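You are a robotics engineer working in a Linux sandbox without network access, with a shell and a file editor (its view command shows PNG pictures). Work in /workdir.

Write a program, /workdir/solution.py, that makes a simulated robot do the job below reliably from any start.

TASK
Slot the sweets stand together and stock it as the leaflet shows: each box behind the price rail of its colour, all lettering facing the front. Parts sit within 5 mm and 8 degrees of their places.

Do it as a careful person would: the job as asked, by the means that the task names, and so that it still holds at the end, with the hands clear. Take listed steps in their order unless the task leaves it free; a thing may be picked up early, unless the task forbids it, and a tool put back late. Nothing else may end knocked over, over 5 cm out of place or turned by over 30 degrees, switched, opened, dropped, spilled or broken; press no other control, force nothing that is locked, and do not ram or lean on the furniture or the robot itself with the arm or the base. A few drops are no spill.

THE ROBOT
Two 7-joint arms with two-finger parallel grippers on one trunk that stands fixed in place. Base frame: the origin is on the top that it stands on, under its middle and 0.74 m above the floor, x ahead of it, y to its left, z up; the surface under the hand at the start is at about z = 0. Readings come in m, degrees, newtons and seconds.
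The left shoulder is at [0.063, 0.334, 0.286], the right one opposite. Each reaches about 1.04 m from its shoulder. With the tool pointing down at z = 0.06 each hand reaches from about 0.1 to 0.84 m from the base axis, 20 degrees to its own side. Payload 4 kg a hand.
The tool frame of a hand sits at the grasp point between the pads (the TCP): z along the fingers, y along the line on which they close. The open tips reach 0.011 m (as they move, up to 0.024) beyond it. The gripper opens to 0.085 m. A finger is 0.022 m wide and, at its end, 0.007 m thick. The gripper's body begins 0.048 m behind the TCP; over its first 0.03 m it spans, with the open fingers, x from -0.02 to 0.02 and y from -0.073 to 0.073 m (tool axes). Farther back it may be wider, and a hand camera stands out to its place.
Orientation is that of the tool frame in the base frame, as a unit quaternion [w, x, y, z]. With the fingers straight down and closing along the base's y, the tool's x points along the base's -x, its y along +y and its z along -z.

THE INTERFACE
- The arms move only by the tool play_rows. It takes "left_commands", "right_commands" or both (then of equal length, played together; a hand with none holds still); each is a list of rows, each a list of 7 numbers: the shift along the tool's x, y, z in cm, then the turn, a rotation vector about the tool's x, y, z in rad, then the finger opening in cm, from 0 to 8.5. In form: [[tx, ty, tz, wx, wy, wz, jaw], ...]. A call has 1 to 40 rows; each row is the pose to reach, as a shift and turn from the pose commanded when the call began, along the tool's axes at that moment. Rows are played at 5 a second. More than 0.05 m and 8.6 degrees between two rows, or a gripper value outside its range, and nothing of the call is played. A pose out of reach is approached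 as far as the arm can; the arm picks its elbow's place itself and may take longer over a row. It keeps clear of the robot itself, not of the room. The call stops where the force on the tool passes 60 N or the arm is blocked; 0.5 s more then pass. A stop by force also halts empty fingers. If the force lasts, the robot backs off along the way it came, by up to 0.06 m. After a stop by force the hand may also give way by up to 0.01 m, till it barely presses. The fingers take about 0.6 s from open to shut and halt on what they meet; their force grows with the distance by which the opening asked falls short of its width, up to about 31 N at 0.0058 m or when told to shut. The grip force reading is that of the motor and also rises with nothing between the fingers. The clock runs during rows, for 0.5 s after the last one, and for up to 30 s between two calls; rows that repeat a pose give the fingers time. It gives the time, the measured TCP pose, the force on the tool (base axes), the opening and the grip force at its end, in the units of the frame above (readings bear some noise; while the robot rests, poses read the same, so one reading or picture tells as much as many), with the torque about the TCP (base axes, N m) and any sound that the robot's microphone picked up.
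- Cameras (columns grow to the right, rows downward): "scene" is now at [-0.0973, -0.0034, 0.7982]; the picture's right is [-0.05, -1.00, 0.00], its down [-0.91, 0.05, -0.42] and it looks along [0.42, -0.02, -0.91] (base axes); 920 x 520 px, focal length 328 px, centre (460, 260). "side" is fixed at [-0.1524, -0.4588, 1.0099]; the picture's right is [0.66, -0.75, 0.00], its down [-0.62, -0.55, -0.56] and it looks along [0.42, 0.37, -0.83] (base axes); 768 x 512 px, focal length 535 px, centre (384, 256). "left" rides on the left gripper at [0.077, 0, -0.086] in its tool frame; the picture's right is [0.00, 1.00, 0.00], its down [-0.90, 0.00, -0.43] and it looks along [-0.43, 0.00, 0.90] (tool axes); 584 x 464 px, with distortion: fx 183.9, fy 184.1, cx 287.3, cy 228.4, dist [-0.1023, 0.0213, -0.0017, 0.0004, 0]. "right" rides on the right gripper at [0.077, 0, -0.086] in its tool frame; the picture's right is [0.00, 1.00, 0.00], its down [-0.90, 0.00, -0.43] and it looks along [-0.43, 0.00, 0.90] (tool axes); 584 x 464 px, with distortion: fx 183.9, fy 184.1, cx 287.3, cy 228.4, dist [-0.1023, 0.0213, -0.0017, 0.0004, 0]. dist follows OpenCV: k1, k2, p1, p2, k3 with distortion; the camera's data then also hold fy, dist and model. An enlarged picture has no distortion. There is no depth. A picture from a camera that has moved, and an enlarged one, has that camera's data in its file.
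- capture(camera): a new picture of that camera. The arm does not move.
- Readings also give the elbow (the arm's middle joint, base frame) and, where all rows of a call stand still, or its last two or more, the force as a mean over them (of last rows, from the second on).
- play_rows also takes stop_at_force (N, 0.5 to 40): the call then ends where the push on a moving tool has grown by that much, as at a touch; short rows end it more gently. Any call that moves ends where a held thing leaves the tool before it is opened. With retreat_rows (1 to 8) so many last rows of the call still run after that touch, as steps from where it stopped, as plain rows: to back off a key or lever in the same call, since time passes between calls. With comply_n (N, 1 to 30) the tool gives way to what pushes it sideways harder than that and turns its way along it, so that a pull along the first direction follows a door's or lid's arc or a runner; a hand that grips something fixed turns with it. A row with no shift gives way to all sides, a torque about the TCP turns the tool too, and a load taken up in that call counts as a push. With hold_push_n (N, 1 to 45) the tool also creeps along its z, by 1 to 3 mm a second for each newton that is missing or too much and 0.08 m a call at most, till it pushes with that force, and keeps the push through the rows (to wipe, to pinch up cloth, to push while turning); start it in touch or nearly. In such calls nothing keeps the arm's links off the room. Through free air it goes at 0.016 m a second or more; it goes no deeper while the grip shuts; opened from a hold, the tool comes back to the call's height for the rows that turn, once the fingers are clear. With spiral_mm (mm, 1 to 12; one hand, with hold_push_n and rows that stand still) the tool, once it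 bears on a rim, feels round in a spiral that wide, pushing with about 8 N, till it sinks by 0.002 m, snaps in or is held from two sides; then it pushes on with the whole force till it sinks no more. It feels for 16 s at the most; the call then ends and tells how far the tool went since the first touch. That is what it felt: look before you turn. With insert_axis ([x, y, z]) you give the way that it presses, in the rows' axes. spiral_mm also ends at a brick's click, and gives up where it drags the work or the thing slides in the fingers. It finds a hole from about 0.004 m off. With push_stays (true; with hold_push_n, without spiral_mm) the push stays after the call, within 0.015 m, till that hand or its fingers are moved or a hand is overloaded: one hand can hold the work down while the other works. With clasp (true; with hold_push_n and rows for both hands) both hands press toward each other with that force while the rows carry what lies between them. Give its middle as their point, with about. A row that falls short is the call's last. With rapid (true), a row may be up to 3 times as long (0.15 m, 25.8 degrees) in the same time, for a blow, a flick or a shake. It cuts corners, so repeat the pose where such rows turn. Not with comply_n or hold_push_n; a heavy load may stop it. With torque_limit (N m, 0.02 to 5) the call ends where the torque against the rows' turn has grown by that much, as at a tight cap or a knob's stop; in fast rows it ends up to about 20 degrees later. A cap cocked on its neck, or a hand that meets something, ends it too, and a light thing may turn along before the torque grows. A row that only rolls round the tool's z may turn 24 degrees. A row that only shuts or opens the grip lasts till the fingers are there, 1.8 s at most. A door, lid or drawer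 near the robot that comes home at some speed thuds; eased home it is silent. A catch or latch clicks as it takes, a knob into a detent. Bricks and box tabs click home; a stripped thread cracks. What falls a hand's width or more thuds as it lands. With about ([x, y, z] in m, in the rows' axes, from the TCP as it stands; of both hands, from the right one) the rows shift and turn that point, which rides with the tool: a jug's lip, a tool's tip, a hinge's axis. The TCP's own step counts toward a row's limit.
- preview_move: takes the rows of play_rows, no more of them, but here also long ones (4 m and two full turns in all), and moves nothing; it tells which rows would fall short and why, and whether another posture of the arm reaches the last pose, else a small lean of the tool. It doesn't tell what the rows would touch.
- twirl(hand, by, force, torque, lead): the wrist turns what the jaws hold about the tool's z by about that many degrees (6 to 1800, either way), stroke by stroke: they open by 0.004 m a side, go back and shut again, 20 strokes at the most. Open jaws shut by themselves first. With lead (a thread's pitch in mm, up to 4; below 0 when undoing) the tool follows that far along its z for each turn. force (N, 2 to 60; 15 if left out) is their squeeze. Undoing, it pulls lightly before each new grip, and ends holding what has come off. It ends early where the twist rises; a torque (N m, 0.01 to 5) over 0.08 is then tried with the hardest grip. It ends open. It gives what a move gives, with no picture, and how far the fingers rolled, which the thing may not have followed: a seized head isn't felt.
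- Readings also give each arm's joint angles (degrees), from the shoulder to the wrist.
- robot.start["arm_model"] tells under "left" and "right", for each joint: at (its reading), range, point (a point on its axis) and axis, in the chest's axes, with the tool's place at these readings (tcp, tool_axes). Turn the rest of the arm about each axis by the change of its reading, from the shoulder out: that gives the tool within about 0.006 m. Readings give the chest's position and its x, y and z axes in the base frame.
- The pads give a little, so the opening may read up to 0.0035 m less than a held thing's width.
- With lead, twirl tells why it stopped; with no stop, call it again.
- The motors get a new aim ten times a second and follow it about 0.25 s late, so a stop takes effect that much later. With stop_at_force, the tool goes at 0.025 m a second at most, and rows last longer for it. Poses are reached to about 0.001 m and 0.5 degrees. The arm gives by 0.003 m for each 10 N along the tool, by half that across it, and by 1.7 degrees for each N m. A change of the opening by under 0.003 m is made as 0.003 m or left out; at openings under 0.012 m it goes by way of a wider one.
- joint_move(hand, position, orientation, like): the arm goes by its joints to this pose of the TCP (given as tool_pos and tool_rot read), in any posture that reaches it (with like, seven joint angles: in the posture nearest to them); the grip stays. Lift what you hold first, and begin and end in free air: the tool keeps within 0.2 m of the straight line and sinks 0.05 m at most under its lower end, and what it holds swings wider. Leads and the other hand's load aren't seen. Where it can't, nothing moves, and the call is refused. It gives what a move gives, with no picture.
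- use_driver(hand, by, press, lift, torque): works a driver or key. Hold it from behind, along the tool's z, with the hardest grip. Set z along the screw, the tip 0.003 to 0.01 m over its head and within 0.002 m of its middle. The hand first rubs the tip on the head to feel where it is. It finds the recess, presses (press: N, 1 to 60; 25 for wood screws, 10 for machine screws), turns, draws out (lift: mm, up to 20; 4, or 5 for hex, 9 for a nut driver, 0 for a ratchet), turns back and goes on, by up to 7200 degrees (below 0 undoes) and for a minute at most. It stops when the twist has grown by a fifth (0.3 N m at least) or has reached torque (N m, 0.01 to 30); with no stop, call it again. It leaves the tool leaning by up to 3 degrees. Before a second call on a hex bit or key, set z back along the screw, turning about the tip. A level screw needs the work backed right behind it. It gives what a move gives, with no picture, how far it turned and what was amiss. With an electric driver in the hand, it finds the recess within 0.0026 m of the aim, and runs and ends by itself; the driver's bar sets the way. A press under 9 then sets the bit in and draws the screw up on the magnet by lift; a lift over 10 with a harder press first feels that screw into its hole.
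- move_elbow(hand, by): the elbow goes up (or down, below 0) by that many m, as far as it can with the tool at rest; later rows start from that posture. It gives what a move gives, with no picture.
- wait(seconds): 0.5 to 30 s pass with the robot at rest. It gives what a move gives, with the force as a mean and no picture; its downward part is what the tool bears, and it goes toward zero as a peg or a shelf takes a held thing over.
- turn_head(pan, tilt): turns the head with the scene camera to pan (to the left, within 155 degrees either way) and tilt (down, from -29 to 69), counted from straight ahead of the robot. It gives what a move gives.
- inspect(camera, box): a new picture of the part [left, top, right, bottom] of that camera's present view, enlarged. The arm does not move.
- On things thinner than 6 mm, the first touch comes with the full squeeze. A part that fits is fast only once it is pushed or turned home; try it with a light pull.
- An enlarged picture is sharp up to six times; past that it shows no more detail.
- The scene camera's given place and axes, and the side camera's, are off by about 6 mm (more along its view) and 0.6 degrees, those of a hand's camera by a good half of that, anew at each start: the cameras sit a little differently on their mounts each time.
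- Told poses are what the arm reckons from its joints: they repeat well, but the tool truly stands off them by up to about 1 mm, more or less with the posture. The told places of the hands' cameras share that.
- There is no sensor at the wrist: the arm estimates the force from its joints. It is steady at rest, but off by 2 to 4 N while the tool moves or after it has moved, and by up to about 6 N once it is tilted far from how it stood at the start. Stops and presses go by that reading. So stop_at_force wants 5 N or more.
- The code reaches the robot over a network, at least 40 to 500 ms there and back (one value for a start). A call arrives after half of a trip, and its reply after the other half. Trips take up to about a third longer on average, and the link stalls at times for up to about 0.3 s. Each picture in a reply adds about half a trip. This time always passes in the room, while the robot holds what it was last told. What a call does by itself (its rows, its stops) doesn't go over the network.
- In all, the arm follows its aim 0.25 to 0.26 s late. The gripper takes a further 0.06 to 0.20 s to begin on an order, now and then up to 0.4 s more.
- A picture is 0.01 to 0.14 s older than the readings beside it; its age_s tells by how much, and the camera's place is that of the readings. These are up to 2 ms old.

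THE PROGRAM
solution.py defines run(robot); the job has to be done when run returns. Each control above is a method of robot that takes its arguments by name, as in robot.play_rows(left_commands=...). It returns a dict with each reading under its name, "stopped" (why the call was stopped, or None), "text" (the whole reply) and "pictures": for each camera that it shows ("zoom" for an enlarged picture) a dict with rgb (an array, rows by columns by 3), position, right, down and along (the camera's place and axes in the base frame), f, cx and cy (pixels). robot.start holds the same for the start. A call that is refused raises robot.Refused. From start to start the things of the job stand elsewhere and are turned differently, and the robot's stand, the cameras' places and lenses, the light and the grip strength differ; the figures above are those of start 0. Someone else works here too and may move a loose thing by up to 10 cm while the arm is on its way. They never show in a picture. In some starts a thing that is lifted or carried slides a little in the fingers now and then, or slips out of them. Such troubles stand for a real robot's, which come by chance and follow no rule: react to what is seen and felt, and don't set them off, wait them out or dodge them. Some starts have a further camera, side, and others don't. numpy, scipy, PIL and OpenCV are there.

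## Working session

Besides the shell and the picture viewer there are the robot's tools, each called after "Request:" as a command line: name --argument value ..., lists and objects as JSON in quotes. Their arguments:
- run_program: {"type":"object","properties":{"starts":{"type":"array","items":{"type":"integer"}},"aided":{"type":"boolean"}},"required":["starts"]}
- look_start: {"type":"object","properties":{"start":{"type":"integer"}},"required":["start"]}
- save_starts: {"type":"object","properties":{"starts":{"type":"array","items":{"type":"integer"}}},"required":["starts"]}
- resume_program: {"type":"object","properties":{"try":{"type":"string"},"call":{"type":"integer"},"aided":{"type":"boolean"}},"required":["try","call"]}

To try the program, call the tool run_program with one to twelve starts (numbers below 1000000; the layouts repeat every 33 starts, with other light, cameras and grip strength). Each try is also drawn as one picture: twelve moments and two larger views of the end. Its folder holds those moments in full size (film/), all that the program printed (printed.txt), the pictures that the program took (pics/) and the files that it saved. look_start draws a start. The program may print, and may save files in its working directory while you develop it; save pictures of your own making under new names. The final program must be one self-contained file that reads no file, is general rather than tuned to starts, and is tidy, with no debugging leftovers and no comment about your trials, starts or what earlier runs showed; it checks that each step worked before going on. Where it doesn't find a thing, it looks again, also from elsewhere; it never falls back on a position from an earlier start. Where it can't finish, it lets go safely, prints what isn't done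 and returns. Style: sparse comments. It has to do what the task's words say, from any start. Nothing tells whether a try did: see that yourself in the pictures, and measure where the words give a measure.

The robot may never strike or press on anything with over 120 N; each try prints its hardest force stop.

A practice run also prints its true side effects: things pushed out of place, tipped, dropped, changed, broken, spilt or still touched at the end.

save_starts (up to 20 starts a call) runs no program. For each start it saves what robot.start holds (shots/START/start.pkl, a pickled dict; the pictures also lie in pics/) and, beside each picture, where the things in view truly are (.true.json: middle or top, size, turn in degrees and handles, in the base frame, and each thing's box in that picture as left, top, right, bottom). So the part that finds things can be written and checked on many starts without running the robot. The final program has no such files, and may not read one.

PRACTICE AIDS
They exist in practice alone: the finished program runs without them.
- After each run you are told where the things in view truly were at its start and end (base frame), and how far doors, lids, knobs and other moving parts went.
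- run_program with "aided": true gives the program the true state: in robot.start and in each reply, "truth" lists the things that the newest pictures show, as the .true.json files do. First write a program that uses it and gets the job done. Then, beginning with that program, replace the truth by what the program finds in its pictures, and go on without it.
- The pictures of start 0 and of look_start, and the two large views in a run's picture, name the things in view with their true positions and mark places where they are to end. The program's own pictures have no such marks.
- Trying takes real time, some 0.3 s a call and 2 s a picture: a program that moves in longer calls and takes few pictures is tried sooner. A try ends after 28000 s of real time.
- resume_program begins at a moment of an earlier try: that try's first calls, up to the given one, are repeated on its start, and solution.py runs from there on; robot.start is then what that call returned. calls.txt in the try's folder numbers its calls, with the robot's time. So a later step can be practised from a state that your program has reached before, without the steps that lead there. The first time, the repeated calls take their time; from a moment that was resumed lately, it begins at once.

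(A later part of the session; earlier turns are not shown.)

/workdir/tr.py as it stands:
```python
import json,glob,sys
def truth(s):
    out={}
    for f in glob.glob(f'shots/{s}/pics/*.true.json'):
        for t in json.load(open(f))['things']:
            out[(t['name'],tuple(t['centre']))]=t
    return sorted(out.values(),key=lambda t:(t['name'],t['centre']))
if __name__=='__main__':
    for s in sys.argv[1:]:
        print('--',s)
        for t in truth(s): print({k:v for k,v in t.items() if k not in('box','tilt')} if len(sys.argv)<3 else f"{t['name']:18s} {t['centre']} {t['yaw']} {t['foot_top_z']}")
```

```bash
cd /workdir && sed -n 1,330p src/p2_vision.py; sed -n 290,335p src/p1_geom.py
```

```text
# ---------------------------------------------------------------- vision

TONES = {
    'yellow': lambda r, g, b: (np.minimum(r, g) - 1.6 * b) / .6,
    'red': lambda r, g, b: (r - 1.2 * np.maximum(g, b) - 1.2 * abs(g - b)) / .7,
    'green': lambda r, g, b: (g - 1.07 * np.maximum(r, b)) / .3,
    'blue': lambda r, g, b: (b - 1.1 * np.maximum(r, g)) / .5,
    'tan': lambda r, g, b: np.minimum(r - 1.1 * b, np.minimum(5 * (b - .28 * r), 6 * (g - .58 * r))) / .45,
    'white': lambda r, g, b: np.log(np.minimum(np.minimum(r, g), b) + .15) / .55 + 3,
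}
FAR = 3000.


def sample(image, uv):
    shape = uv.shape[:-1]
    uv = uv.reshape(-1, shape[-1], 2).astype(np.float32)
    out = cv2.remap(image, uv, None, cv2.INTER_LINEAR, borderMode=cv2.BORDER_REPLICATE)
    return out.reshape(shape + image.shape[2:])


def told_pose(picture):
    axes = np.array([picture['right'], picture['down'], picture['along']]).T
    return pose(1000 * np.array(picture['position']), Rotation.from_matrix(axes).as_matrix())


class Camera:
    def __init__(self, picture):
        self.lens = {k: v for k, v in picture.items() if k != 'rgb'}
        self.size = picture['rgb'].shape[1::-1]
        self.offset = np.eye(4)
        rgb = picture['rgb'][::4, ::4].reshape(-1, 3).astype(float)
        rgb = rgb[(rgb.min(1) > 50) & (rgb.max(1) < 240)]
        self.gains = np.ones(3)
        for spread in (.3, .15):
            even = rgb * self.gains
            grey = rgb[np.ptp(even, axis=1) < spread * even.max(1)]
            if len(grey) > 100:
                self.gains = 1 / np.median(grey / grey.mean(1, keepdims=True), 0)

    def frame(self, local):
        """The box in the camera's own picture round points given in its frame."""
        lens = self.lens
        xy = np.clip(local[:, :2] / np.maximum(local[:, 2:], 20), -1.7, 1.7)
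        k, r2 = lens.get('dist', (0, 0)), np.minimum((xy ** 2).sum(1, keepdims=True), 4)
        uv = xy * (1 + k[0] * r2 + k[1] * r2 ** 2) * lens['f'] + (lens['cx'], lens['cy'])
        size = np.array(self.size)
        lo = np.clip(uv.min(0) - 6, 0, size - 60)
        hi = np.clip(uv.max(0) + 6, lo + 58, size - 1)
        return [int(v) for v in (*lo, *hi)]


class View:
    """An undistorted picture, with the robot's body as it stood then."""

    def __init__(self, picture, camera, hands, arms):
        self.told = told_pose(picture)
        self.T = self.told @ camera.offset
        self.f, self.middle = picture['f'], np.array([picture['cx'], picture['cy']])
        self.size = np.array(picture['rgb'].shape[1::-1])
        self.hands, self.arms = hands.grown(1.5), arms
        rgb = (picture['rgb'] * camera.gains).astype(np.float32)
        level = np.clip(np.percentile(rgb[::4, ::4].max(2), 60), 70, 130)
        self.rgb = cv2.GaussianBlur(rgb / np.float32(level), (0, 0), .8)
        self.cache, self.gradients = {}, {}

    @property
    def eye(self):
        return self.T[:3, 3]

    def local(self, P):
        return (P - self.eye) @ self.T[:3, :3]

    def project(self, P):
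        c = self.local(P)
        return c[..., :2] / np.maximum(c[..., 2:], 1) * self.f + self.middle

    def contains(self, uv, border=3):
        return ((uv > border) & (uv < self.size - 1 - border)).all(-1)

    def scale(self, p):
        """Pixels to a mm at the point p."""
        return self.f / max(self.local(p)[2], 30)

    def shows(self, P, scenery):
        ok = self.contains(self.project(P)) & (self.local(P)[:, 2] > 30)
        near = P[ok] + .6 * unit(self.eye - P[ok])
        ok[ok] = ~(Solid.join([self.hands, scenery]).hides(self.eye, near) | spheres_hide(self.arms, self.eye, near))
        return ok

    def tone(self, colour):
        if colour not in self.cache:
            self.cache[colour] = np.maximum(TONES[colour](*self.rgb.transpose(2, 0, 1)), 0)
        return self.cache[colour]

    def slopes(self, colour, blur):
        blur = 2 ** (round(2 * np.log2(np.clip(blur, .7, 8))) / 2)
        if (colour, blur) not in self.gradients:
            if len(self.gradients) > 5:
                del self.gradients[next(iter(self.gradients))]
            soft = cv2.GaussianBlur(self.tone(colour), (0, 0), blur)
            self.gradients[colour, blur] = np.dstack(np.gradient(soft)[::-1]) * np.float32(2.5 * np.hypot(blur, 1.2))
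        return self.gradients[colour, blur]

    def depths(self, scenery=None):
        """How far off the robot or the given scenery is at each pixel; FAR where there is neither."""
        if 'rays' not in self.cache:
            u, v = np.meshgrid(*(np.arange(2.5, n, 6) for n in self.size))
            rays = np.c_[(np.c_[u.ravel(), v.ravel()] - self.middle) / self.f, np.ones(u.size)]
            ends = self.eye + FAR * rays @ self.T[:3, :3].T
            self.cache['rays'] = ends, u.shape, ~(self.hands.hides(self.eye, ends) | spheres_hide(self.arms, self.eye, ends))
        ends, shape, clear = self.cache['rays']
        depths = np.float32(FAR * clear * (1 if scenery is None else scenery.entry(self.eye, ends))).reshape(shape)
        return cv2.resize(depths, tuple(map(int, self.size)), interpolation=cv2.INTER_NEAREST)

    def open_mask(self, scenery=None):
        return cv2.blur(np.float32(self.depths(scenery) >= FAR), (6, 6))

    def mask(self, colour, area, ignored):
        """How surely each pixel is of the colour; white is what is paler than the table in the area."""
        tone = self.tone(colour)
        if colour == 'white':
            table = self.from_above(tone, 0, area, 4.)[self.from_above(self.open_mask(ignored), 0, area, 4.) > .9]
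            return np.clip(1.6 * (tone - np.percentile(table if len(table) else tone, 40)) - .3, 0, 1).astype(np.float32)
        size = int(7 * self.f / self.eye[2]) | 1
        sure = np.clip(4 * tone - (1.6 if colour == 'tan' else .4), 0, 1)
        return cv2.morphologyEx(sure, cv2.MORPH_CLOSE, np.ones((size, size)))

    def from_above(self, image, z, area, step):
        """The image laid on the level z; rows run along x and columns along y."""
        x, y = np.meshgrid(np.arange(area[0], area[1], step), np.arange(area[2], area[3], step), indexing='ij')
        uv = self.project(np.dstack([x, y, np.full(x.shape, z)]))
        return sample(image, uv) * self.contains(uv, 0)


class Outline:
    """Points on the edges that a view should show of a part; normals point to the side with more of its colour."""

    def __init__(self, view, part, scenery):
        shape, R = part.shape, part.T[:3, :3]
        P, normals = apply(part.T, shape.points), shape.normals @ R.T
        facing = (normals * unit(view.eye - P)[:, None]).sum(2)
        printed = shape.widths[:, 1] == 0
        seen = (facing * np.maximum(shape.widths, .1) * view.scale(part.centre()) > 1.2)
        seen[printed, 1] = False
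        up = normals[..., 2]
        crease = seen.all(1)
        wide = (facing * shape.widths).min(1) * view.scale(part.centre()) > 3
        owner = np.where(crease, up.argmax(1), seen.argmax(1))
        use = seen.any(1) & (~crease | (wide & (abs(up[:, 0] - up[:, 1]) > .5) & shape.creased))
        use[use] = view.shows(P[use], Solid.join([scenery, part.solid().grown(-.25 if shape.creased else -.7)]))
        self.view, self.part, self.points = view, part, shape.points[use]
        self.index = shape.index[use]  #D
        P, inward = P[use], -normals[use, 1 - owner[use]]
        uv = view.project(P)
        t = unit(view.project(P + shape.along[use] @ R.T) - uv)
        n = t[:, ::-1] * (1, -1)
        self.normals = n * np.sign(((view.project(P + inward) - uv) * n).sum(1))[:, None]
        self.crease = crease[use]
        self.weights = np.where(self.crease, .4, 1.)

    def world(self):
        return apply(self.part.T, self.points)

    def score(self, moves, blur):
        """How well the picture's edges agree after each of these moves of the part."""
        if not len(self.points):
            return np.zeros(len(moves))
        every = len(self.points) // 160 + 1
        P = self.world()[::every] @ moves[:, :3, :3].transpose(0, 2, 1) + moves[:, None, :3, 3]
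        slopes = self.view.slopes(self.part.colour, blur * self.view.scale(self.part.centre()))
        rise = (sample(slopes, self.view.project(P)) * self.normals[::every]).sum(2)
        rise = np.where(self.crease[::every], np.maximum(rise, -.5 * rise), rise)
        return np.tanh(2.5 * rise) @ self.weights[::every] * every

    def match(self, reach):
        """The distance in pixels from each point to the nearest fitting edge, and how clear that edge is."""
        view = self.view
        reach = max(1.5, reach * view.scale(self.part.centre()))
        steps = np.arange(-np.ceil(reach) - 2, np.ceil(reach) + 2.1, .5)
        line = view.project(self.world())[:, None] + self.normals[:, None] * steps[:, None]
        rgb, tone = sample(view.rgb, line), sample(view.tone(self.part.colour), line)
        change = norm(rgb[:, 3:-1] - rgb[:, 1:-3], axis=2)
        rise = np.tanh(5 * (tone[:, 4:] - tone[:, :-4]))[:, 1:-1]
        rise[self.crease] = np.maximum(rise, -.5 * rise)[self.crease]
        a, b, c = change[:, :-2], change[:, 1:-1], change[:, 2:]
        steps = steps[3:-3]
        clear = (b >= a) * (b > c) * np.maximum(rise, 0)
        i, k = np.arange(len(line)), (clear * np.sqrt(b) * np.exp(-(steps / reach) ** 2)).argmax(1)
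        a, b, c = a[i, k], b[i, k], c[i, k]
        return steps[k] + .25 * np.clip((a - c) / np.minimum(a - 2 * b + c, -1e-6), -2, 2), clear[i, k]

    def support(self):
        """The weight of the points that lie on an edge, and of all of them."""
        if not len(self.points):
            return 0., 0.
        off, clear = self.match(1.)
        near = abs(off) < max(1., .8 * self.view.scale(self.part.centre()))
        return float(self.weights @ (near * np.clip(3 * clear - .3, 0, 1))), float(self.weights.sum())


class Freedom:
    """A small unknown move, shared by parts or by views, with its likely size along and about the pivot's axes."""

    def __init__(self, members, sigma, pivot=None):
        self.members, self.sigma, self.v = members, np.array(sigma, float), np.zeros(6)
        self.pivots = [m.T if pivot is None else pivot for m in members]

    @classmethod
    def of(cls, part, sigma):
        return cls([part], sigma, part.T @ shift(*part.shape.centre))

    def moves(self, v, i=0):
        return self.pivots[i] @ twist(v) @ inv(self.pivots[i])

    def take(self, v):
        for i, member in enumerate(self.members):
            member.T = self.moves(v, i) @ member.T
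        self.v += v


def search(outlines, freedom, spread, blurs=(2., 1.2, .7)):
    """Moves the freedom's parts to where their edges agree best within the spread."""
    spread = np.array(spread, float)
    best = np.zeros((1, 6))
    for i, blur in enumerate(blurs):
        if i == 0:
            v = RANDOM.uniform(-1, 1, (3000, 6)) * spread * RANDOM.choice([.4, 1, 1], (3000, 1))
        else:
            v = best[RANDOM.integers(len(best), size=900)] + RANDOM.normal(size=(900, 6)) * spread * .2 / i ** 1.5
        v = np.vstack([best, v])
        score = sum(o.score(freedom.moves(v), blur) for o in outlines)
        score *= 1 - .03 * ((v / np.maximum(spread, 1e-3)) ** 2).sum(1)
        best = v[np.argsort(-score)[:10]]
    freedom.take(best[0])


def refine(outlines, freedoms, reaches=(2., 1.2, .8)):
    """Robust least squares of the freedoms on the edges found."""
    outlines = [o for o in outlines if len(o.points)]
    prior = 1 / np.maximum(np.concatenate([f.sigma for f in freedoms]), 1e-3) ** 2
    for reach in reaches if outlines else ():
        rows, offs, clears, sigmas, scales = [], [], [], [], []
        for o in outlines:
            view, P = o.view, o.world()
            c = view.local(P)
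            pull = np.c_[o.normals, -(o.normals * c[:, :2]).sum(1) / c[:, 2]] * view.f / c[:, 2:] @ view.T[:3, :3].T
            J = np.zeros((len(P), len(freedoms), 6))
            for k, freedom in enumerate(freedoms):
                for member, F in zip(freedom.members, freedom.pivots):
                    if member is o.part or member is view:
                        row = np.c_[pull @ F[:3, :3], np.radians(np.cross(P - F[:3, 3], pull)) @ F[:3, :3]]
                        J[:, k] += -row if member is view else row
            off, clear = o.match(reach)
            rows.append(J.reshape(len(P), -1))
            offs.append(off)
            clears.append(clear * o.weights)
            sigmas.append(np.hypot(.5, .25 * view.f / c[:, 2]))
            scales.append(np.maximum(.5, .4 * reach * view.f / c[:, 2]))
        J, off, clear, sigma, scale = map(np.concatenate, (rows, offs, clears, sigmas, scales))
        sofar, step = np.concatenate([f.v for f in freedoms]), np.zeros(len(prior))
        for _ in range(6):
            w = clear / sigma ** 2 / (1 + ((off - J @ step) / scale) ** 2) ** 1.5
            step = np.linalg.solve(J.T * w @ J + np.diag(prior), J.T @ (w * off) - prior * sofar)
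        for freedom, v in zip(freedoms, step.reshape(-1, 6)):
            freedom.take(v)


def agreement(outlines):
    """The share of the outline that lies on edges, and the amount."""
    on, whole = np.sum([o.support() for o in outlines], 0)
    return on / max(whole, 1), on


def locate(part, view, scenery, spread, sigma=None):
    """Fits a part that is within the spread of where it is thought to be."""
    sigma = spread if sigma is None else sigma
    freedom = Freedom([part], sigma, pose(part.centre())) if part.fallen() else Freedom.of(part, sigma)
    search([Outline(view, part, scenery)], freedom, spread)
    for reaches in ((2., 1.4), (1., .8)):
        refine([Outline(view, part, scenery)], [freedom], reaches)
    return agreement([Outline(view, part, scenery)])


def oblong(length, width, yaw, step):
    n = int(np.hypot(length, width) / 2 / step) + 2
    x, y = np.mgrid[-n:n + 1, -n:n + 1] * step
    c, s = np.cos(np.radians(yaw)), np.sin(np.radians(yaw))
    return abs(c * x + s * y) - width / 2, abs(c * y - s * x) - length / 2


# Levels at which the colour must show, then the footprint along y and x, and the foot's height.
FOOTPRINTS = {'base': ((22,), 240, 224, 0), 'shelf': ((18,), 220, 56, 8), 'header': ((66,), 230, 5, 6),
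              'rail': ((34,), 170, 5, 10), 'box': ((6, 28, 50), 26, 26, 0)}


def guesses(view, kind, colour, area, ignored, count):
    """Rough poses at which the view shows the part's footprint in its colour."""
    levels, length, width, foot = FOOTPRINTS[kind]
    step = 4. if kind == 'base' else 3.
    seen = view.from_above(view.open_mask(ignored), levels[-1], area, step) > .9
    if not seen.any():
        return []
    mask = view.mask(colour, area, ignored)
    cover = np.float32(np.min([view.from_above(mask, z, area, step) for z in levels], 0) * seen)
    yaws = (0,) if kind == 'box' else np.arange(-45, 45, 3.) if kind == 'base' else np.arange(-90, 90, 4.)
    best, best_yaw = np.full(cover.shape, -9., np.float32), np.zeros(cover.shape)
    for yaw in yaws:
        across, along = oblong(length, width, yaw, step)
        out = np.maximum(across, along)
        inside = np.clip(.5 - out / step, 0, 1)
        ring = (along > 3) & (along < 30) & (across < 0) if width < 10 else (out > 3) & (out < 12)
        kernel = inside / inside.sum() - (0 if kind == 'box' else .8) * ring / ring.sum()
        if width < 10:
            behind = (across > 4) & (across < 10) & (along < 0)
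            kernel -= .5 * behind / behind.sum()
        score = cv2.filter2D(cover, -1, np.float32(kernel), borderType=cv2.BORDER_CONSTANT)
        best_yaw[score > best] = yaw
        best = np.maximum(best, score)
    found = []
    x, y = np.mgrid[:best.shape[0], :best.shape[1]] * step + np.array(area[::2])[:, None, None]
    while len(found) < count and best.max() > .25:
        i = np.unravel_index(best.argmax(), best.shape)
        T = flat(x[i], y[i], foot, best_yaw[i])
        found.append(T)
        u, v = (x - x[i]) * T[0, 0] + (y - y[i]) * T[1, 0], (y - y[i]) * T[0, 0] - (x - x[i]) * T[1, 0]
        best[(abs(u) < max(25, .9 * width)) & (abs(v) < max(25, .6 * length))] = -9
    return found


def settle(kind, colour, T, view, scenery):
        return apply(self.T, self.shape.centre)

    def fallen(self):
        return self.T[2, 2] < .95

    def doubles(self, other):
        """Whether the two take up much the same room."""
        shared = other.solid().distance(apply(self.T, self.shape.points)).min(0) < 3
        return self.solid().gap(other.solid()) < -2.5 and shared.mean() > .25


# ---------------------------------------------------------------- the robot's body

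MAST = np.vstack([chain((0, 0, 5, 49), (0, 0, 55, 49), 3), chain((0, 0, 85, 38), (-8, 0, 120, 22), 3),
                  chain((-12, 0, 135, 22), (-155, 0, 740, 27), 26), [(-130, 0, 820, 90)]])
MAST_PLATE = Solid.of((-110, 68, -27, 27, 82, 113))
WRIST = np.array((0, 0, -309.))


def tip_reach(width):
    """How far the fingertips stand beyond the tool's origin at this opening."""
    return np.interp(width, (24, 40, 56, 70, 85), (24, 22.5, 20, 16.5, 11))


def hand_solid(width):
    w, tip = width / 2, tip_reach(width)
    ky, kz = (np.interp(width, (0, 24, 40, 56, 85), v) for v in ((62, 66, 67.5, 68.5, 69), (-62, -69, -74, -79, -87)))
    spans = [(-19.5, 19.5, -25, 25, -70, -46), (-19.5, 19.5, -42, 42, -100, -62), (-38, 38, -38, 38, -170, -100),
             (-55, -31, -15, 15, -120, -83), (64, 100, -14, 14, -115, -83), (35, 70, -10, 10, -125, -100),
             (35, 80, -47, 47, -170, -135)]
    links = []
    for s in (-1, 1):
        spans += [(-11, 11, s * w, s * (w + 7.5), tip - 8, tip), (-11, 11, s * w, s * (w + 13), tip - 40, tip - 6),
                  (-14, 14, s * w, s * (w + 30), tip - 54, tip - 40), (-14, 14, s * 20, s * (ky - 3), kz - 9, kz + 6)]
        for half, (y0, z0), (y1, z1) in ((14, (w + 25, tip - 48), (ky - 7, kz)), (19.5, (w + 8, tip - 50), (13, -63))):
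            slant = turn(X, -s * np.degrees(np.arctan2(y1 - y0, z1 - z0)))
            bar = Solid.of((-half, half, -7, 7, -5, np.hypot(y1 - y0, z1 - z0) + 4))
            links.append(bar.at(shift(0, s * y0, z0) @ slant))
    return Solid.join([Solid.of(*spans), *links])


class Kinematics:
    def __init__(self, start, hand):
        model = start['arm_model'][hand]
        chest = pose(1000 * np.array(start['chest position']), np.array(start['chest axes']).T)
        self.zero = np.array(model['at'])
```

```bash
cd /workdir && cat ed.py build.py && cat runs/018_start21/pics/514_zoom.json | head -c 900; echo; sed -n 1,200p fake.py
```

```text
def edit(path,*pairs):
    s=open(path).read()
    for a,b in zip(pairs[::2],pairs[1::2]):
        if isinstance(a,tuple):
            assert s.count(a[0])==1,(a[0],s.count(a[0])); i=s.index(a[0]); j=s.index(a[1],i+1) if a[1] else len(s); s=s[:i]+b+s[j:]
        else:
            assert s.count(a)==1,(a,s.count(a)); s=s.replace(a,b)
    open(path,'w').write(s)
import sys,re,glob
def source(dev=True):
    s='\n\n'.join(open(f).read() for f in sorted(glob.glob('/workdir/src/p*.py')))
    if not dev: s=''.join(l for l in s.splitlines(True) if not l.rstrip().endswith('#D'))
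    return s
if __name__=='__main__':
    mode=sys.argv[1] if len(sys.argv)>1 else 'dev'
    if mode=='final': open('/workdir/solution.py','w').write(source(False))
    else:
        open('/workdir/sol.py','w').write(source()+'\n\ndef note(*a): pass\ndef keep(*a,**k): pass\n')
        if mode!='lib': open('/workdir/solution.py','w').write(source()+'\n\n'+open('/workdir/src/dev.py').read()+(open(sys.argv[2]).read() if len(sys.argv)>2 else ''))
{"position": [-0.0981, 0.0, 0.7975], "right": [0.0001, -1.0, 0.0], "down": [-0.913, -0.0001, -0.408], "along": [0.408, 0.0001, -0.913], "f": 1131.0, "cx": 101.0, "cy": 517.4, "age_s": 0.021}
"""Offline stand-in for the robot (no dynamics): python3 fake.py start [event ...]
events: drop:N[:lie] slide:N move:N base:N  (N = number of the pick), upto:K (seats), from:K (first K seats already filled), seed:S"""
import sys,os,pickle,shutil,itertools,time
import numpy as np,cv2
sys.path.insert(0,'/workdir')
import replay
from tr import truth
from numpy.linalg import inv,norm
from scipy.spatial.transform import Rotation
COL={'yellow':(200,160,40),'red':(150,35,30),'green':(30,115,55),'blue':(40,70,160),'tan':(165,125,85),'white':(190,188,180),
     'dark':(30,25,15),'wood':(95,62,35),'black':(35,35,35),'table':(100,102,106),'pocket':(150,148,142),'ink':(215,210,200)}
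NAMES={'stepped side':('side','tan'),'white shelf':('shelf','white'),'gum box':('box','blue'),'mint box':('box','green'),'toffee box':('box','red'),
 'blue price rail':('rail','blue'),'green price rail':('rail','green'),'red price rail':('rail','red')}
def looks(m,kind,c):
    if kind=='base':
        return [((-112,112,-120,120,0,10),c),((-102.7,102.7,-103,103,10,10.1),'dark'),((-110,-100,-85,85,22,22.05),'red')]+[((*s,10,22),c) for s in
          [(-112,112,-93.4,93.4),(-112,112,102.6,120),(-112,112,-120,-102.6),(-112,-102.7,-103,103),(102.7,112,-103,103)]]
    if kind=='shelf':
        out=[((-28,28,a,b,0,4),c) for a,b in((-93.25,93.25),(102.75,110),(-110,-102.75))]
        xs=(-28,-24,-19,-11.15,-8.7,8.7,21.15,28)
        for x0,x1 in zip(xs,xs[1:]):
            x=(x0+x1)/2; cuts=[]
            if -24<x<-19: cuts=[(-85.7,85.7,4.1,'dark')]
            if -11.15<x<21.15: cuts=[(y-21.15,y+21.15,6,'pocket') for y in(-62,0,62)]
            if abs(x)<8.7: cuts=[(-102.75,-93.25,0,None)]+cuts+[(93.25,102.75,0,None)]
            y=-110
            for a,b,h,k in cuts:
                out.append(((x0,x1,y,a,0,12),c)); y=b
                if k: out.append(((x0,x1,a,b,1,h),k))
            out.append(((x0,x1,y,110,0,12),c))
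        return out
    S=m.SHAPES[kind].solid; out=[(tuple(np.c_[cc-h,cc+h].ravel()),c) for cc,h in zip(S.c,S.h)]
    if kind=='header': out+=[((-2.55,-2.5,-85,85,19,59),'red')]+[((-2.6,-2.55,y,y+9,28,50),'ink') for y in range(-70,70,20)]
    if kind=='rail': out+=[((-2.05,-2,y,y+4,11,22),'ink') for y in range(-45,45,9)]
    if kind=='box':
        out=[((-14.7,14.7,-19.7,19.7,.3,55.7),c)]
        for s in(-1,1):
            x=sorted((s*14.7,s*14.75))
            out+=[((*x,*r),'ink') for r in((-7,7,11,15),(-7,7,23,27),(-9,-5,13,25),(5,9,13,25),(-15,15,33,36),(-13,13,44,47))]
    return out
FACES=[(0,1,3,2),(4,6,7,5),(0,4,5,1),(2,3,7,6),(0,2,6,4),(1,5,7,3)]
LIGHT=np.array([-.35,.2,.9])
def render(m,items,spheres,T,f,cx,cy,W,H,rng):
    k=2; f*=k; cx=(cx+.5)*k-.5; cy=(cy+.5)*k-.5; img=np.zeros((H*k,W*k,3),np.uint8)+110; zb=np.zeros((H*k,W*k),np.float32); Ti=inv(T)
    for solid,cols in items:
        C=m.apply(Ti,solid.corners()).reshape(-1,8,3)
        for b,c,R,col in zip(C,solid.c,solid.R,cols):
            if b[:,2].max()<8: continue
            for fi,fc in enumerate(FACES):
                nw=R[:,fi//2]*(1 if fi%2 else -1); n=Ti[:3,:3]@nw; P=b[list(fc)]; d=n@P[0]
                if d>-1e-3: continue
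                if P[:,2].min()<8:
                    Q=[]
                    for p,q in zip(P,np.roll(P,-1,0)):
                        if p[2]>=8: Q.append(p)
                        if (p[2]>=8)!=(q[2]>=8): Q.append(p+(q-p)*(8-p[2])/(q[2]-p[2]))
                    if len(Q)<3: continue
                    P=np.array(Q)
                uv=P[:,:2]/P[:,2:]*f+(cx,cy)
                x0,y0=np.maximum(np.ceil(uv.min(0)),0).astype(int); x1,y1=np.minimum(np.floor(uv.max(0))+1,(W*k,H*k)).astype(int)
                if x1<=x0 or y1<=y0: continue
                u=np.arange(x0,x1,dtype=np.float32)[None]; v=np.arange(y0,y1,dtype=np.float32)[:,None]
                w=np.float32(n[0]/f/d)*(u-np.float32(cx))+(np.float32(n[1]/f/d)*(v-np.float32(cy))+np.float32(n[2]/d))
                ok=w>zb[y0:y1,x0:x1]; e=np.roll(uv,-1,0)-uv; sg=np.sign((uv[:,0]*e[:,1]-uv[:,1]*e[:,0]).sum())
                for p,q in zip(np.float32(uv),np.float32(e*sg)): ok&=q[0]*(v-p[1])>=q[1]*(u-p[0])
                zb[y0:y1,x0:x1][ok]=w[ok]; img[y0:y1,x0:x1][ok]=np.array(COL[col])*(.62+.38*max(nw@LIGHT,-.3))
    for s,col in spheres:
        c=m.apply(Ti,s[:3]); r=s[3]*.85
        if c[2]<r+10 or norm(c[:2])>1.6*c[2]: continue
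        x,y=c[:2]/c[2]*f+(cx,cy); r=r*f/c[2]; x0,y0=max(0,int(x-r)),max(0,int(y-r)); x1,y1=min(W*k,int(x+r)),min(H*k,int(y+r))
        if x1<=x0 or y1<=y0: continue
        v,u=np.ogrid[y0:y1,x0:x1]; ok=((u-x)**2+(v-y)**2<r*r)&(1/c[2]>zb[y0:y1,x0:x1]); zb[y0:y1,x0:x1][ok]=1/c[2]; img[y0:y1,x0:x1][ok]=col
    img=cv2.GaussianBlur(cv2.resize(img,(W,H),interpolation=cv2.INTER_AREA),(0,0),.7)
    return np.uint8(np.clip(img+1.5*rng.standard_normal(img.shape,dtype=np.float32),0,255))
LIES={'up':(0,0,0),'front':(0,90,0),'back':(0,-90,0),'left':(90,0,0),'right':(-90,0,0),'down':(180,0,0)}
KLIES={'box':list(LIES),'rail':['front','back'],'header':['front','back'],'side':['left','right'],'shelf':['up','down','down','front']}
class Fake:
    class Refused(Exception): pass
    def __init__(s,m,start,events):
        s.m=m; s.ev=[e.split(':') for e in events]; opt={e[0]:int(e[1]) for e in s.ev}; s.opt=opt
        s.rng=np.random.default_rng(start+1000*opt.get('seed',0)); s.t=0; s.picks=0; s.pending=[]; s.said=set(); s.calls=0
        s.st=st=pickle.load(open(f'/workdir/shots/{start}/start.pkl','rb'))
        b=pickle.load(open('/workdir/bases.pkl','rb'))[start]
        s.base=m.Part('base','yellow',m.flat(*b[:2,3],0,0)); s.parts=[]
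        os.chdir('/workdir'); tt=truth(start)
        for t in tt:
            k,c=NAMES[t['name']]; T=m.flat(*(1000*np.array(t['centre'])),t['yaw']+(0 if k=='side' else 90))
            if k=='shelf' and t['tilt']>2: T=T@m.turn(m.Y,t['tilt'])
            s.parts.append(m.Part(k,c,T@m.shift(*-m.SHAPES[k].centre)))
        g=[p for p in s.parts if (p.kind,p.colour)==('rail','green')][0]
        s.rack=m.flat(*m.apply(g.T,(44,0,0))[:2],0,m.heading(g.T)); s.parts.append(m.Part('header','yellow',s.rack@m.shift(z=6)))
        x,y=s.base.T[:2,3]
        s.props=[m.Part('carton','white',s.base.T@m.flat(208,-360,0,4)),m.Part('leaflet','white',s.base.T@m.flat(150,350,0,-2)@m.turn(m.Y,27))]; s.fixed=m.Solid.join(p.solid() for p in s.props)
        for kind,c,n in m.KIT:
            while sum((p.kind,p.colour)==(kind,c) for p in s.parts)<n:
                p=m.Part(kind,c,np.eye(4)); s.parts.append(p); s.scatter(p,(x-180,y),'up',12)
        s.seats=m.leaflet(s.base)
        for seat in s.seats: seat.part=m.Part(seat.kind,seat.colour,seat.goal())
        for seat in s.seats[:opt.get('from',0)]: [p for p in s.parts if (p.kind,p.colour)==(seat.kind,seat.colour) and not p.seat][0].seat=seat
        for p in s.parts:
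            if p.seat: p.T=p.seat.part.T
        s.arms={n:m.Arm(st,n) for n in m.HANDS}
        s.mount={n:inv(a.T)@m.told_pose(st['pictures'][n]) for n,a in s.arms.items()}
        for a in s.arms.values(): a.T=a.aim=a.kin.forward(a.q)[0][0]; a.err=m.twist(s.rng.normal(size=6)*(.4,.4,.3,0,0,0))
        s.off={n:m.twist(s.rng.normal(size=6)*np.array((2,2,4,.2,.2,.2))*(1.5 if n=='scene' else 1)) for n in('scene',*m.HANDS)}
        s.head=m.pose((-98.4,0,797.2),Rotation.from_matrix(np.array([[0,-1,0],[-.9144,0,-.4048],[.4048,0,-.9144]]).T).as_matrix())
        s.start=dict(st,**s.reply()); s.start['pictures']={n:dict(st['pictures'][n],**s.axes(s.told(n))) for n in s.off}
        for p in s.start['pictures'].values(): p['rgb']=np.zeros_like(p['rgb'])+110
    def say(s,*a):
        k=' '.join(str(x) for x in a if not isinstance(x,float))
        if k not in s.said: s.said.add(k); s.m.note('SIM',*a); print('  SIM',s.calls,*[round(x,1) if isinstance(x,float) else x for x in a],flush=True)
    def others(s,*wo):
        m=s.m; return m.Solid.join([p.solid() for p in [s.base]+s.parts if p not in wo]+[s.fixed,m.MAST_PLATE,m.Solid.of((-155,101,-126,126,0,5.5)).at(s.rack)])
    def scatter(s,p,xy,lie,clear=1):
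        if lie in('lean','rack'):
            m=s.m; p.T=s.rack@(m.shift(1.5,15,19)@m.turn(m.Y,-67) if lie=='lean' else m.shift(-10,8,18+p.shape.size[0]/2)@m.turn(m.Y,90)); return
        m=s.m; O=m.Solid.join([s.others(p),m.Solid.of((-60,60,-60,60,0,99),(0,120,270,390,0,99),(0,120,-390,-270,0,99))])
        for i in range(3000):
            T=m.flat(*(xy+s.rng.normal(size=2)*(15+i/6)),0,s.rng.uniform(0,360))@m.twist((0,0,0,*LIES[lie]))@m.shift(*-p.shape.centre)
            p.T=m.shift(z=-p.shape.solid.at(T).corners()[:,2].min())@T
            if p.solid().gap(O)>clear and 60<p.centre()[0]<s.base.T[0,3]+60: return
    def axes(s,T): return dict(position=T[:3,3]/1000,right=T[:3,0],down=T[:3,1],along=T[:3,2])
    def told(s,n): return s.head if n=='scene' else s.arms[n].T@s.mount[n]
    def reply(s,stopped=None,dt=0):
        s.t+=dt; s.calls+=1; r={'stopped':stopped,'text':'','t':s.t,'pictures':{}}
        for n,a in s.arms.items():
            x,y,z,w=Rotation.from_matrix(a.T[:3,:3]).as_quat()
            r.update({f'{n}_tool_pos':a.T[:3,3]/1000,f'{n}_tool_rot':[w,x,y,z],f'{n}_joint angles':a.q.copy(),f'{n}_grip_width':a.width/1000,f'{n}_ft_force':[0,0,0]})
        return r
    def true(s,a): return a.err@a.T
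    def put(s,a,q):
        m=s.m; a.q=q; a.T=a.kin.forward(q)[0][0]; T=s.true(a); mate=[b for b in s.arms.values() if b is not a][0]
        if a.held:
            a.held.T=T@a.grip; a.way+=norm(T[:3,3]-a.last); a.last=T[:3,3]
            for e in list(s.pending):
                if e[0] in('drop','slide') and a.way>e[-1]:
                    s.pending.remove(e); p=a.held
                    if e[0]=='slide':
                        d=T[:3,:3].T@-m.Z*(1,0,1); a.grip=m.pose(d*(6 if p.kind in('rail','shelf') else 14))@a.grip; s.say('slide',p,s.picks)
                    else:
                        a.held=None; a.width=a.jaw; lie=e[2] if len(e)>3 else s.rng.choice(KLIES[p.kind]); s.scatter(p,p.centre()[:2],lie); s.say('DROP',p,lie,p.centre().round())
        hand=m.hand_solid(a.width).at(T); S=a.kin.spheres(q)[0]
        near=[p for p in [s.base]+s.parts if norm(p.centre()-T[:3,3])<400 and p is not a.held]
        for p in near:
            g=min(hand.gap(p.solid(),2.),p.solid().gap_to_spheres(S[10:])+4)
            if g<-.8: s.say('HIT hand',a.name,p,s.picks,float(g))
            if a.held and a.held.solid().gap(p.solid(),2.)<(-16.5 if p.seat or p is s.base else -1): s.say('HIT held',a.held,p,s.picks)
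        g=min(hand.gap(m.Solid.join([s.fixed,m.MAST_PLATE,m.hand_solid(mate.width).at(s.true(mate))])),hand.corners()[:,2].min()+1,hand.gap_to_spheres(np.vstack([m.MAST,mate.kin.spheres(mate.q)[0]]))+3,m.sphere_gaps(S[10:],np.vstack([m.MAST,mate.kin.spheres(mate.q)[0]])).min()+5)
        if g<0: s.say('HIT room',a.name,s.picks,float(g))
    def jaw(s,a,w):
        m=s.m; T=s.true(a); mate=[b for b in s.arms.values() if b is not a][0]; before=a.jaw; a.jaw=w
        if a.held and w>a.width+.5:
            p,a.held=a.held,None; a.width=w
            if mate.held is p: mate.grip=inv(s.true(mate))@p.T; return
            for seat in s.seats:
                if (seat.kind,seat.colour)==(p.kind,p.colour):
                    e=m.untwist(inv(seat.nearest(p.T))@p.T)
                    if norm(e[:3])<25:
                        if abs(e[:2]).max()<2 and -4<e[2]<seat.depth-1 and abs(e[[3,5]]).max()<2.5 and abs(e[4])<6: p.T=seat.nearest(p.T); p.seat=seat; return
                        s.say('MISPLACED',seat.name,e.round(1))
            R=p.T[:3,:3]; i=abs(R[2]).argmax(); low=p.solid().corners()[:,2].min()
            if abs(R[2,i])>.97 and -4<low<16:
                up=R[:,i]*np.sign(R[2,i]); c=p.centre(); p.T=m.pose(c)@m.twist((0,0,0,*np.degrees(np.cross(up,m.Z))))@m.pose(-c)@p.T
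                if low<5: p.T=m.shift(z=-p.solid().corners()[:,2].min())@p.T
            else: s.scatter(p,p.centre()[:2],s.rng.choice(KLIES[p.kind])); s.say('FELL',p,s.picks,float(low))
        elif not a.held:
            if w<a.width:
                tip=m.tip_reach(w); G=np.stack(np.meshgrid(np.linspace(-10,10,5),np.arange(-a.width/2,a.width/2,.1),tip-np.r_[1,1.5,2,2.5,3,3.5,4,5,6,7,8,10,12,15,18,20,22,24,26,28,30]),-1).reshape(-1,3)
                def extent(p):
                    I=G[p.solid().distance(m.apply(T,G)).min(0)<=0]; return -abs(I[:,1]).max() if len(I)>3 else 0
                for p in sorted((p for p in s.parts if norm(p.centre()-T[:3,3])<200),key=extent):
                    I=G[p.solid().distance(m.apply(T,G)).min(0)<=0]
                    if len(I)>3 and np.ptp(I[:,1])>w:
                        if mate.held is not p and not(s.opt.get('stay') and s.picks==s.opt['stay']):
                            R=p.T[:3,:3]; i=abs(T[:3,1]@R).argmax(); ax=R[:,i]*np.sign(T[:3,1]@R[:,i]); c=m.apply(T,I.mean(0))
                            p.T=m.pose(c)@m.twist((0,0,0,*np.degrees(np.cross(ax,T[:3,1]))))@m.pose(-c)@p.T
                            I=G[p.solid().distance(m.apply(T,G)).min(0)<=0]
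                            p.T=m.pose(-T[:3,1]*(I[:,1].max()+I[:,1].min())/2)@p.T
                        a.width=np.ptp(I[:,1]); a.held=p; p.seat=None; a.grip=inv(T)@p.T; a.way=0; a.last=T[:3,3]; s.picks+=1
                        s.pending=[e+[s.rng.uniform(30,330)] for e in s.ev if int(e[1])==s.picks and e[0] in('drop','slide')]
                        return
            a.width=w
    def meddle(s,a):
        m=s.m
        for e in list(s.ev):
            if e[0]=='move' and int(e[1])==s.picks+1 and a.T[2,3]<190 and not a.held and a.jaw<80:
                p=min(s.parts,key=lambda p:norm(p.centre()-a.T[:3,3]+(0,0,80)))
                if not p.seat: s.ev.remove(e); s.scatter(p,p.centre()[:2]+m.unit(s.rng.normal(size=2))*70,'up',8); s.say('MOVED',p,p.centre().round())
            if e[0]=='base' and int(e[1])==s.picks and a.held:
                s.ev.remove(e); D=s.base.T@m.flat(*s.rng.uniform(0,1,2)*(30,-20)+(10,0),0,s.rng.uniform(-10,10))@inv(s.base.T)
                for p in [s.base]+[p for p in s.parts if p.seat]+[x.part for x in s.seats]: p.T=D@p.T
                s.say('BASE MOVED',m.untwist(s.base.T).round())
    def targets(s,k):
        for n,a in s.arms.items():
            if k.get(n+'_commands'): return a,[(a.aim@s.m.twist(np.r_[np.array(r[:3])*10,np.degrees(r[3:6])]),r[6]*10) for r in k[n+'_commands']]
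    def play_rows(s,**k):
        a,rows=s.targets(k); last=a.aim
        assert len(rows)<=40
        for T,w in rows:
            v=s.m.untwist(inv(last)@T); last=T
```

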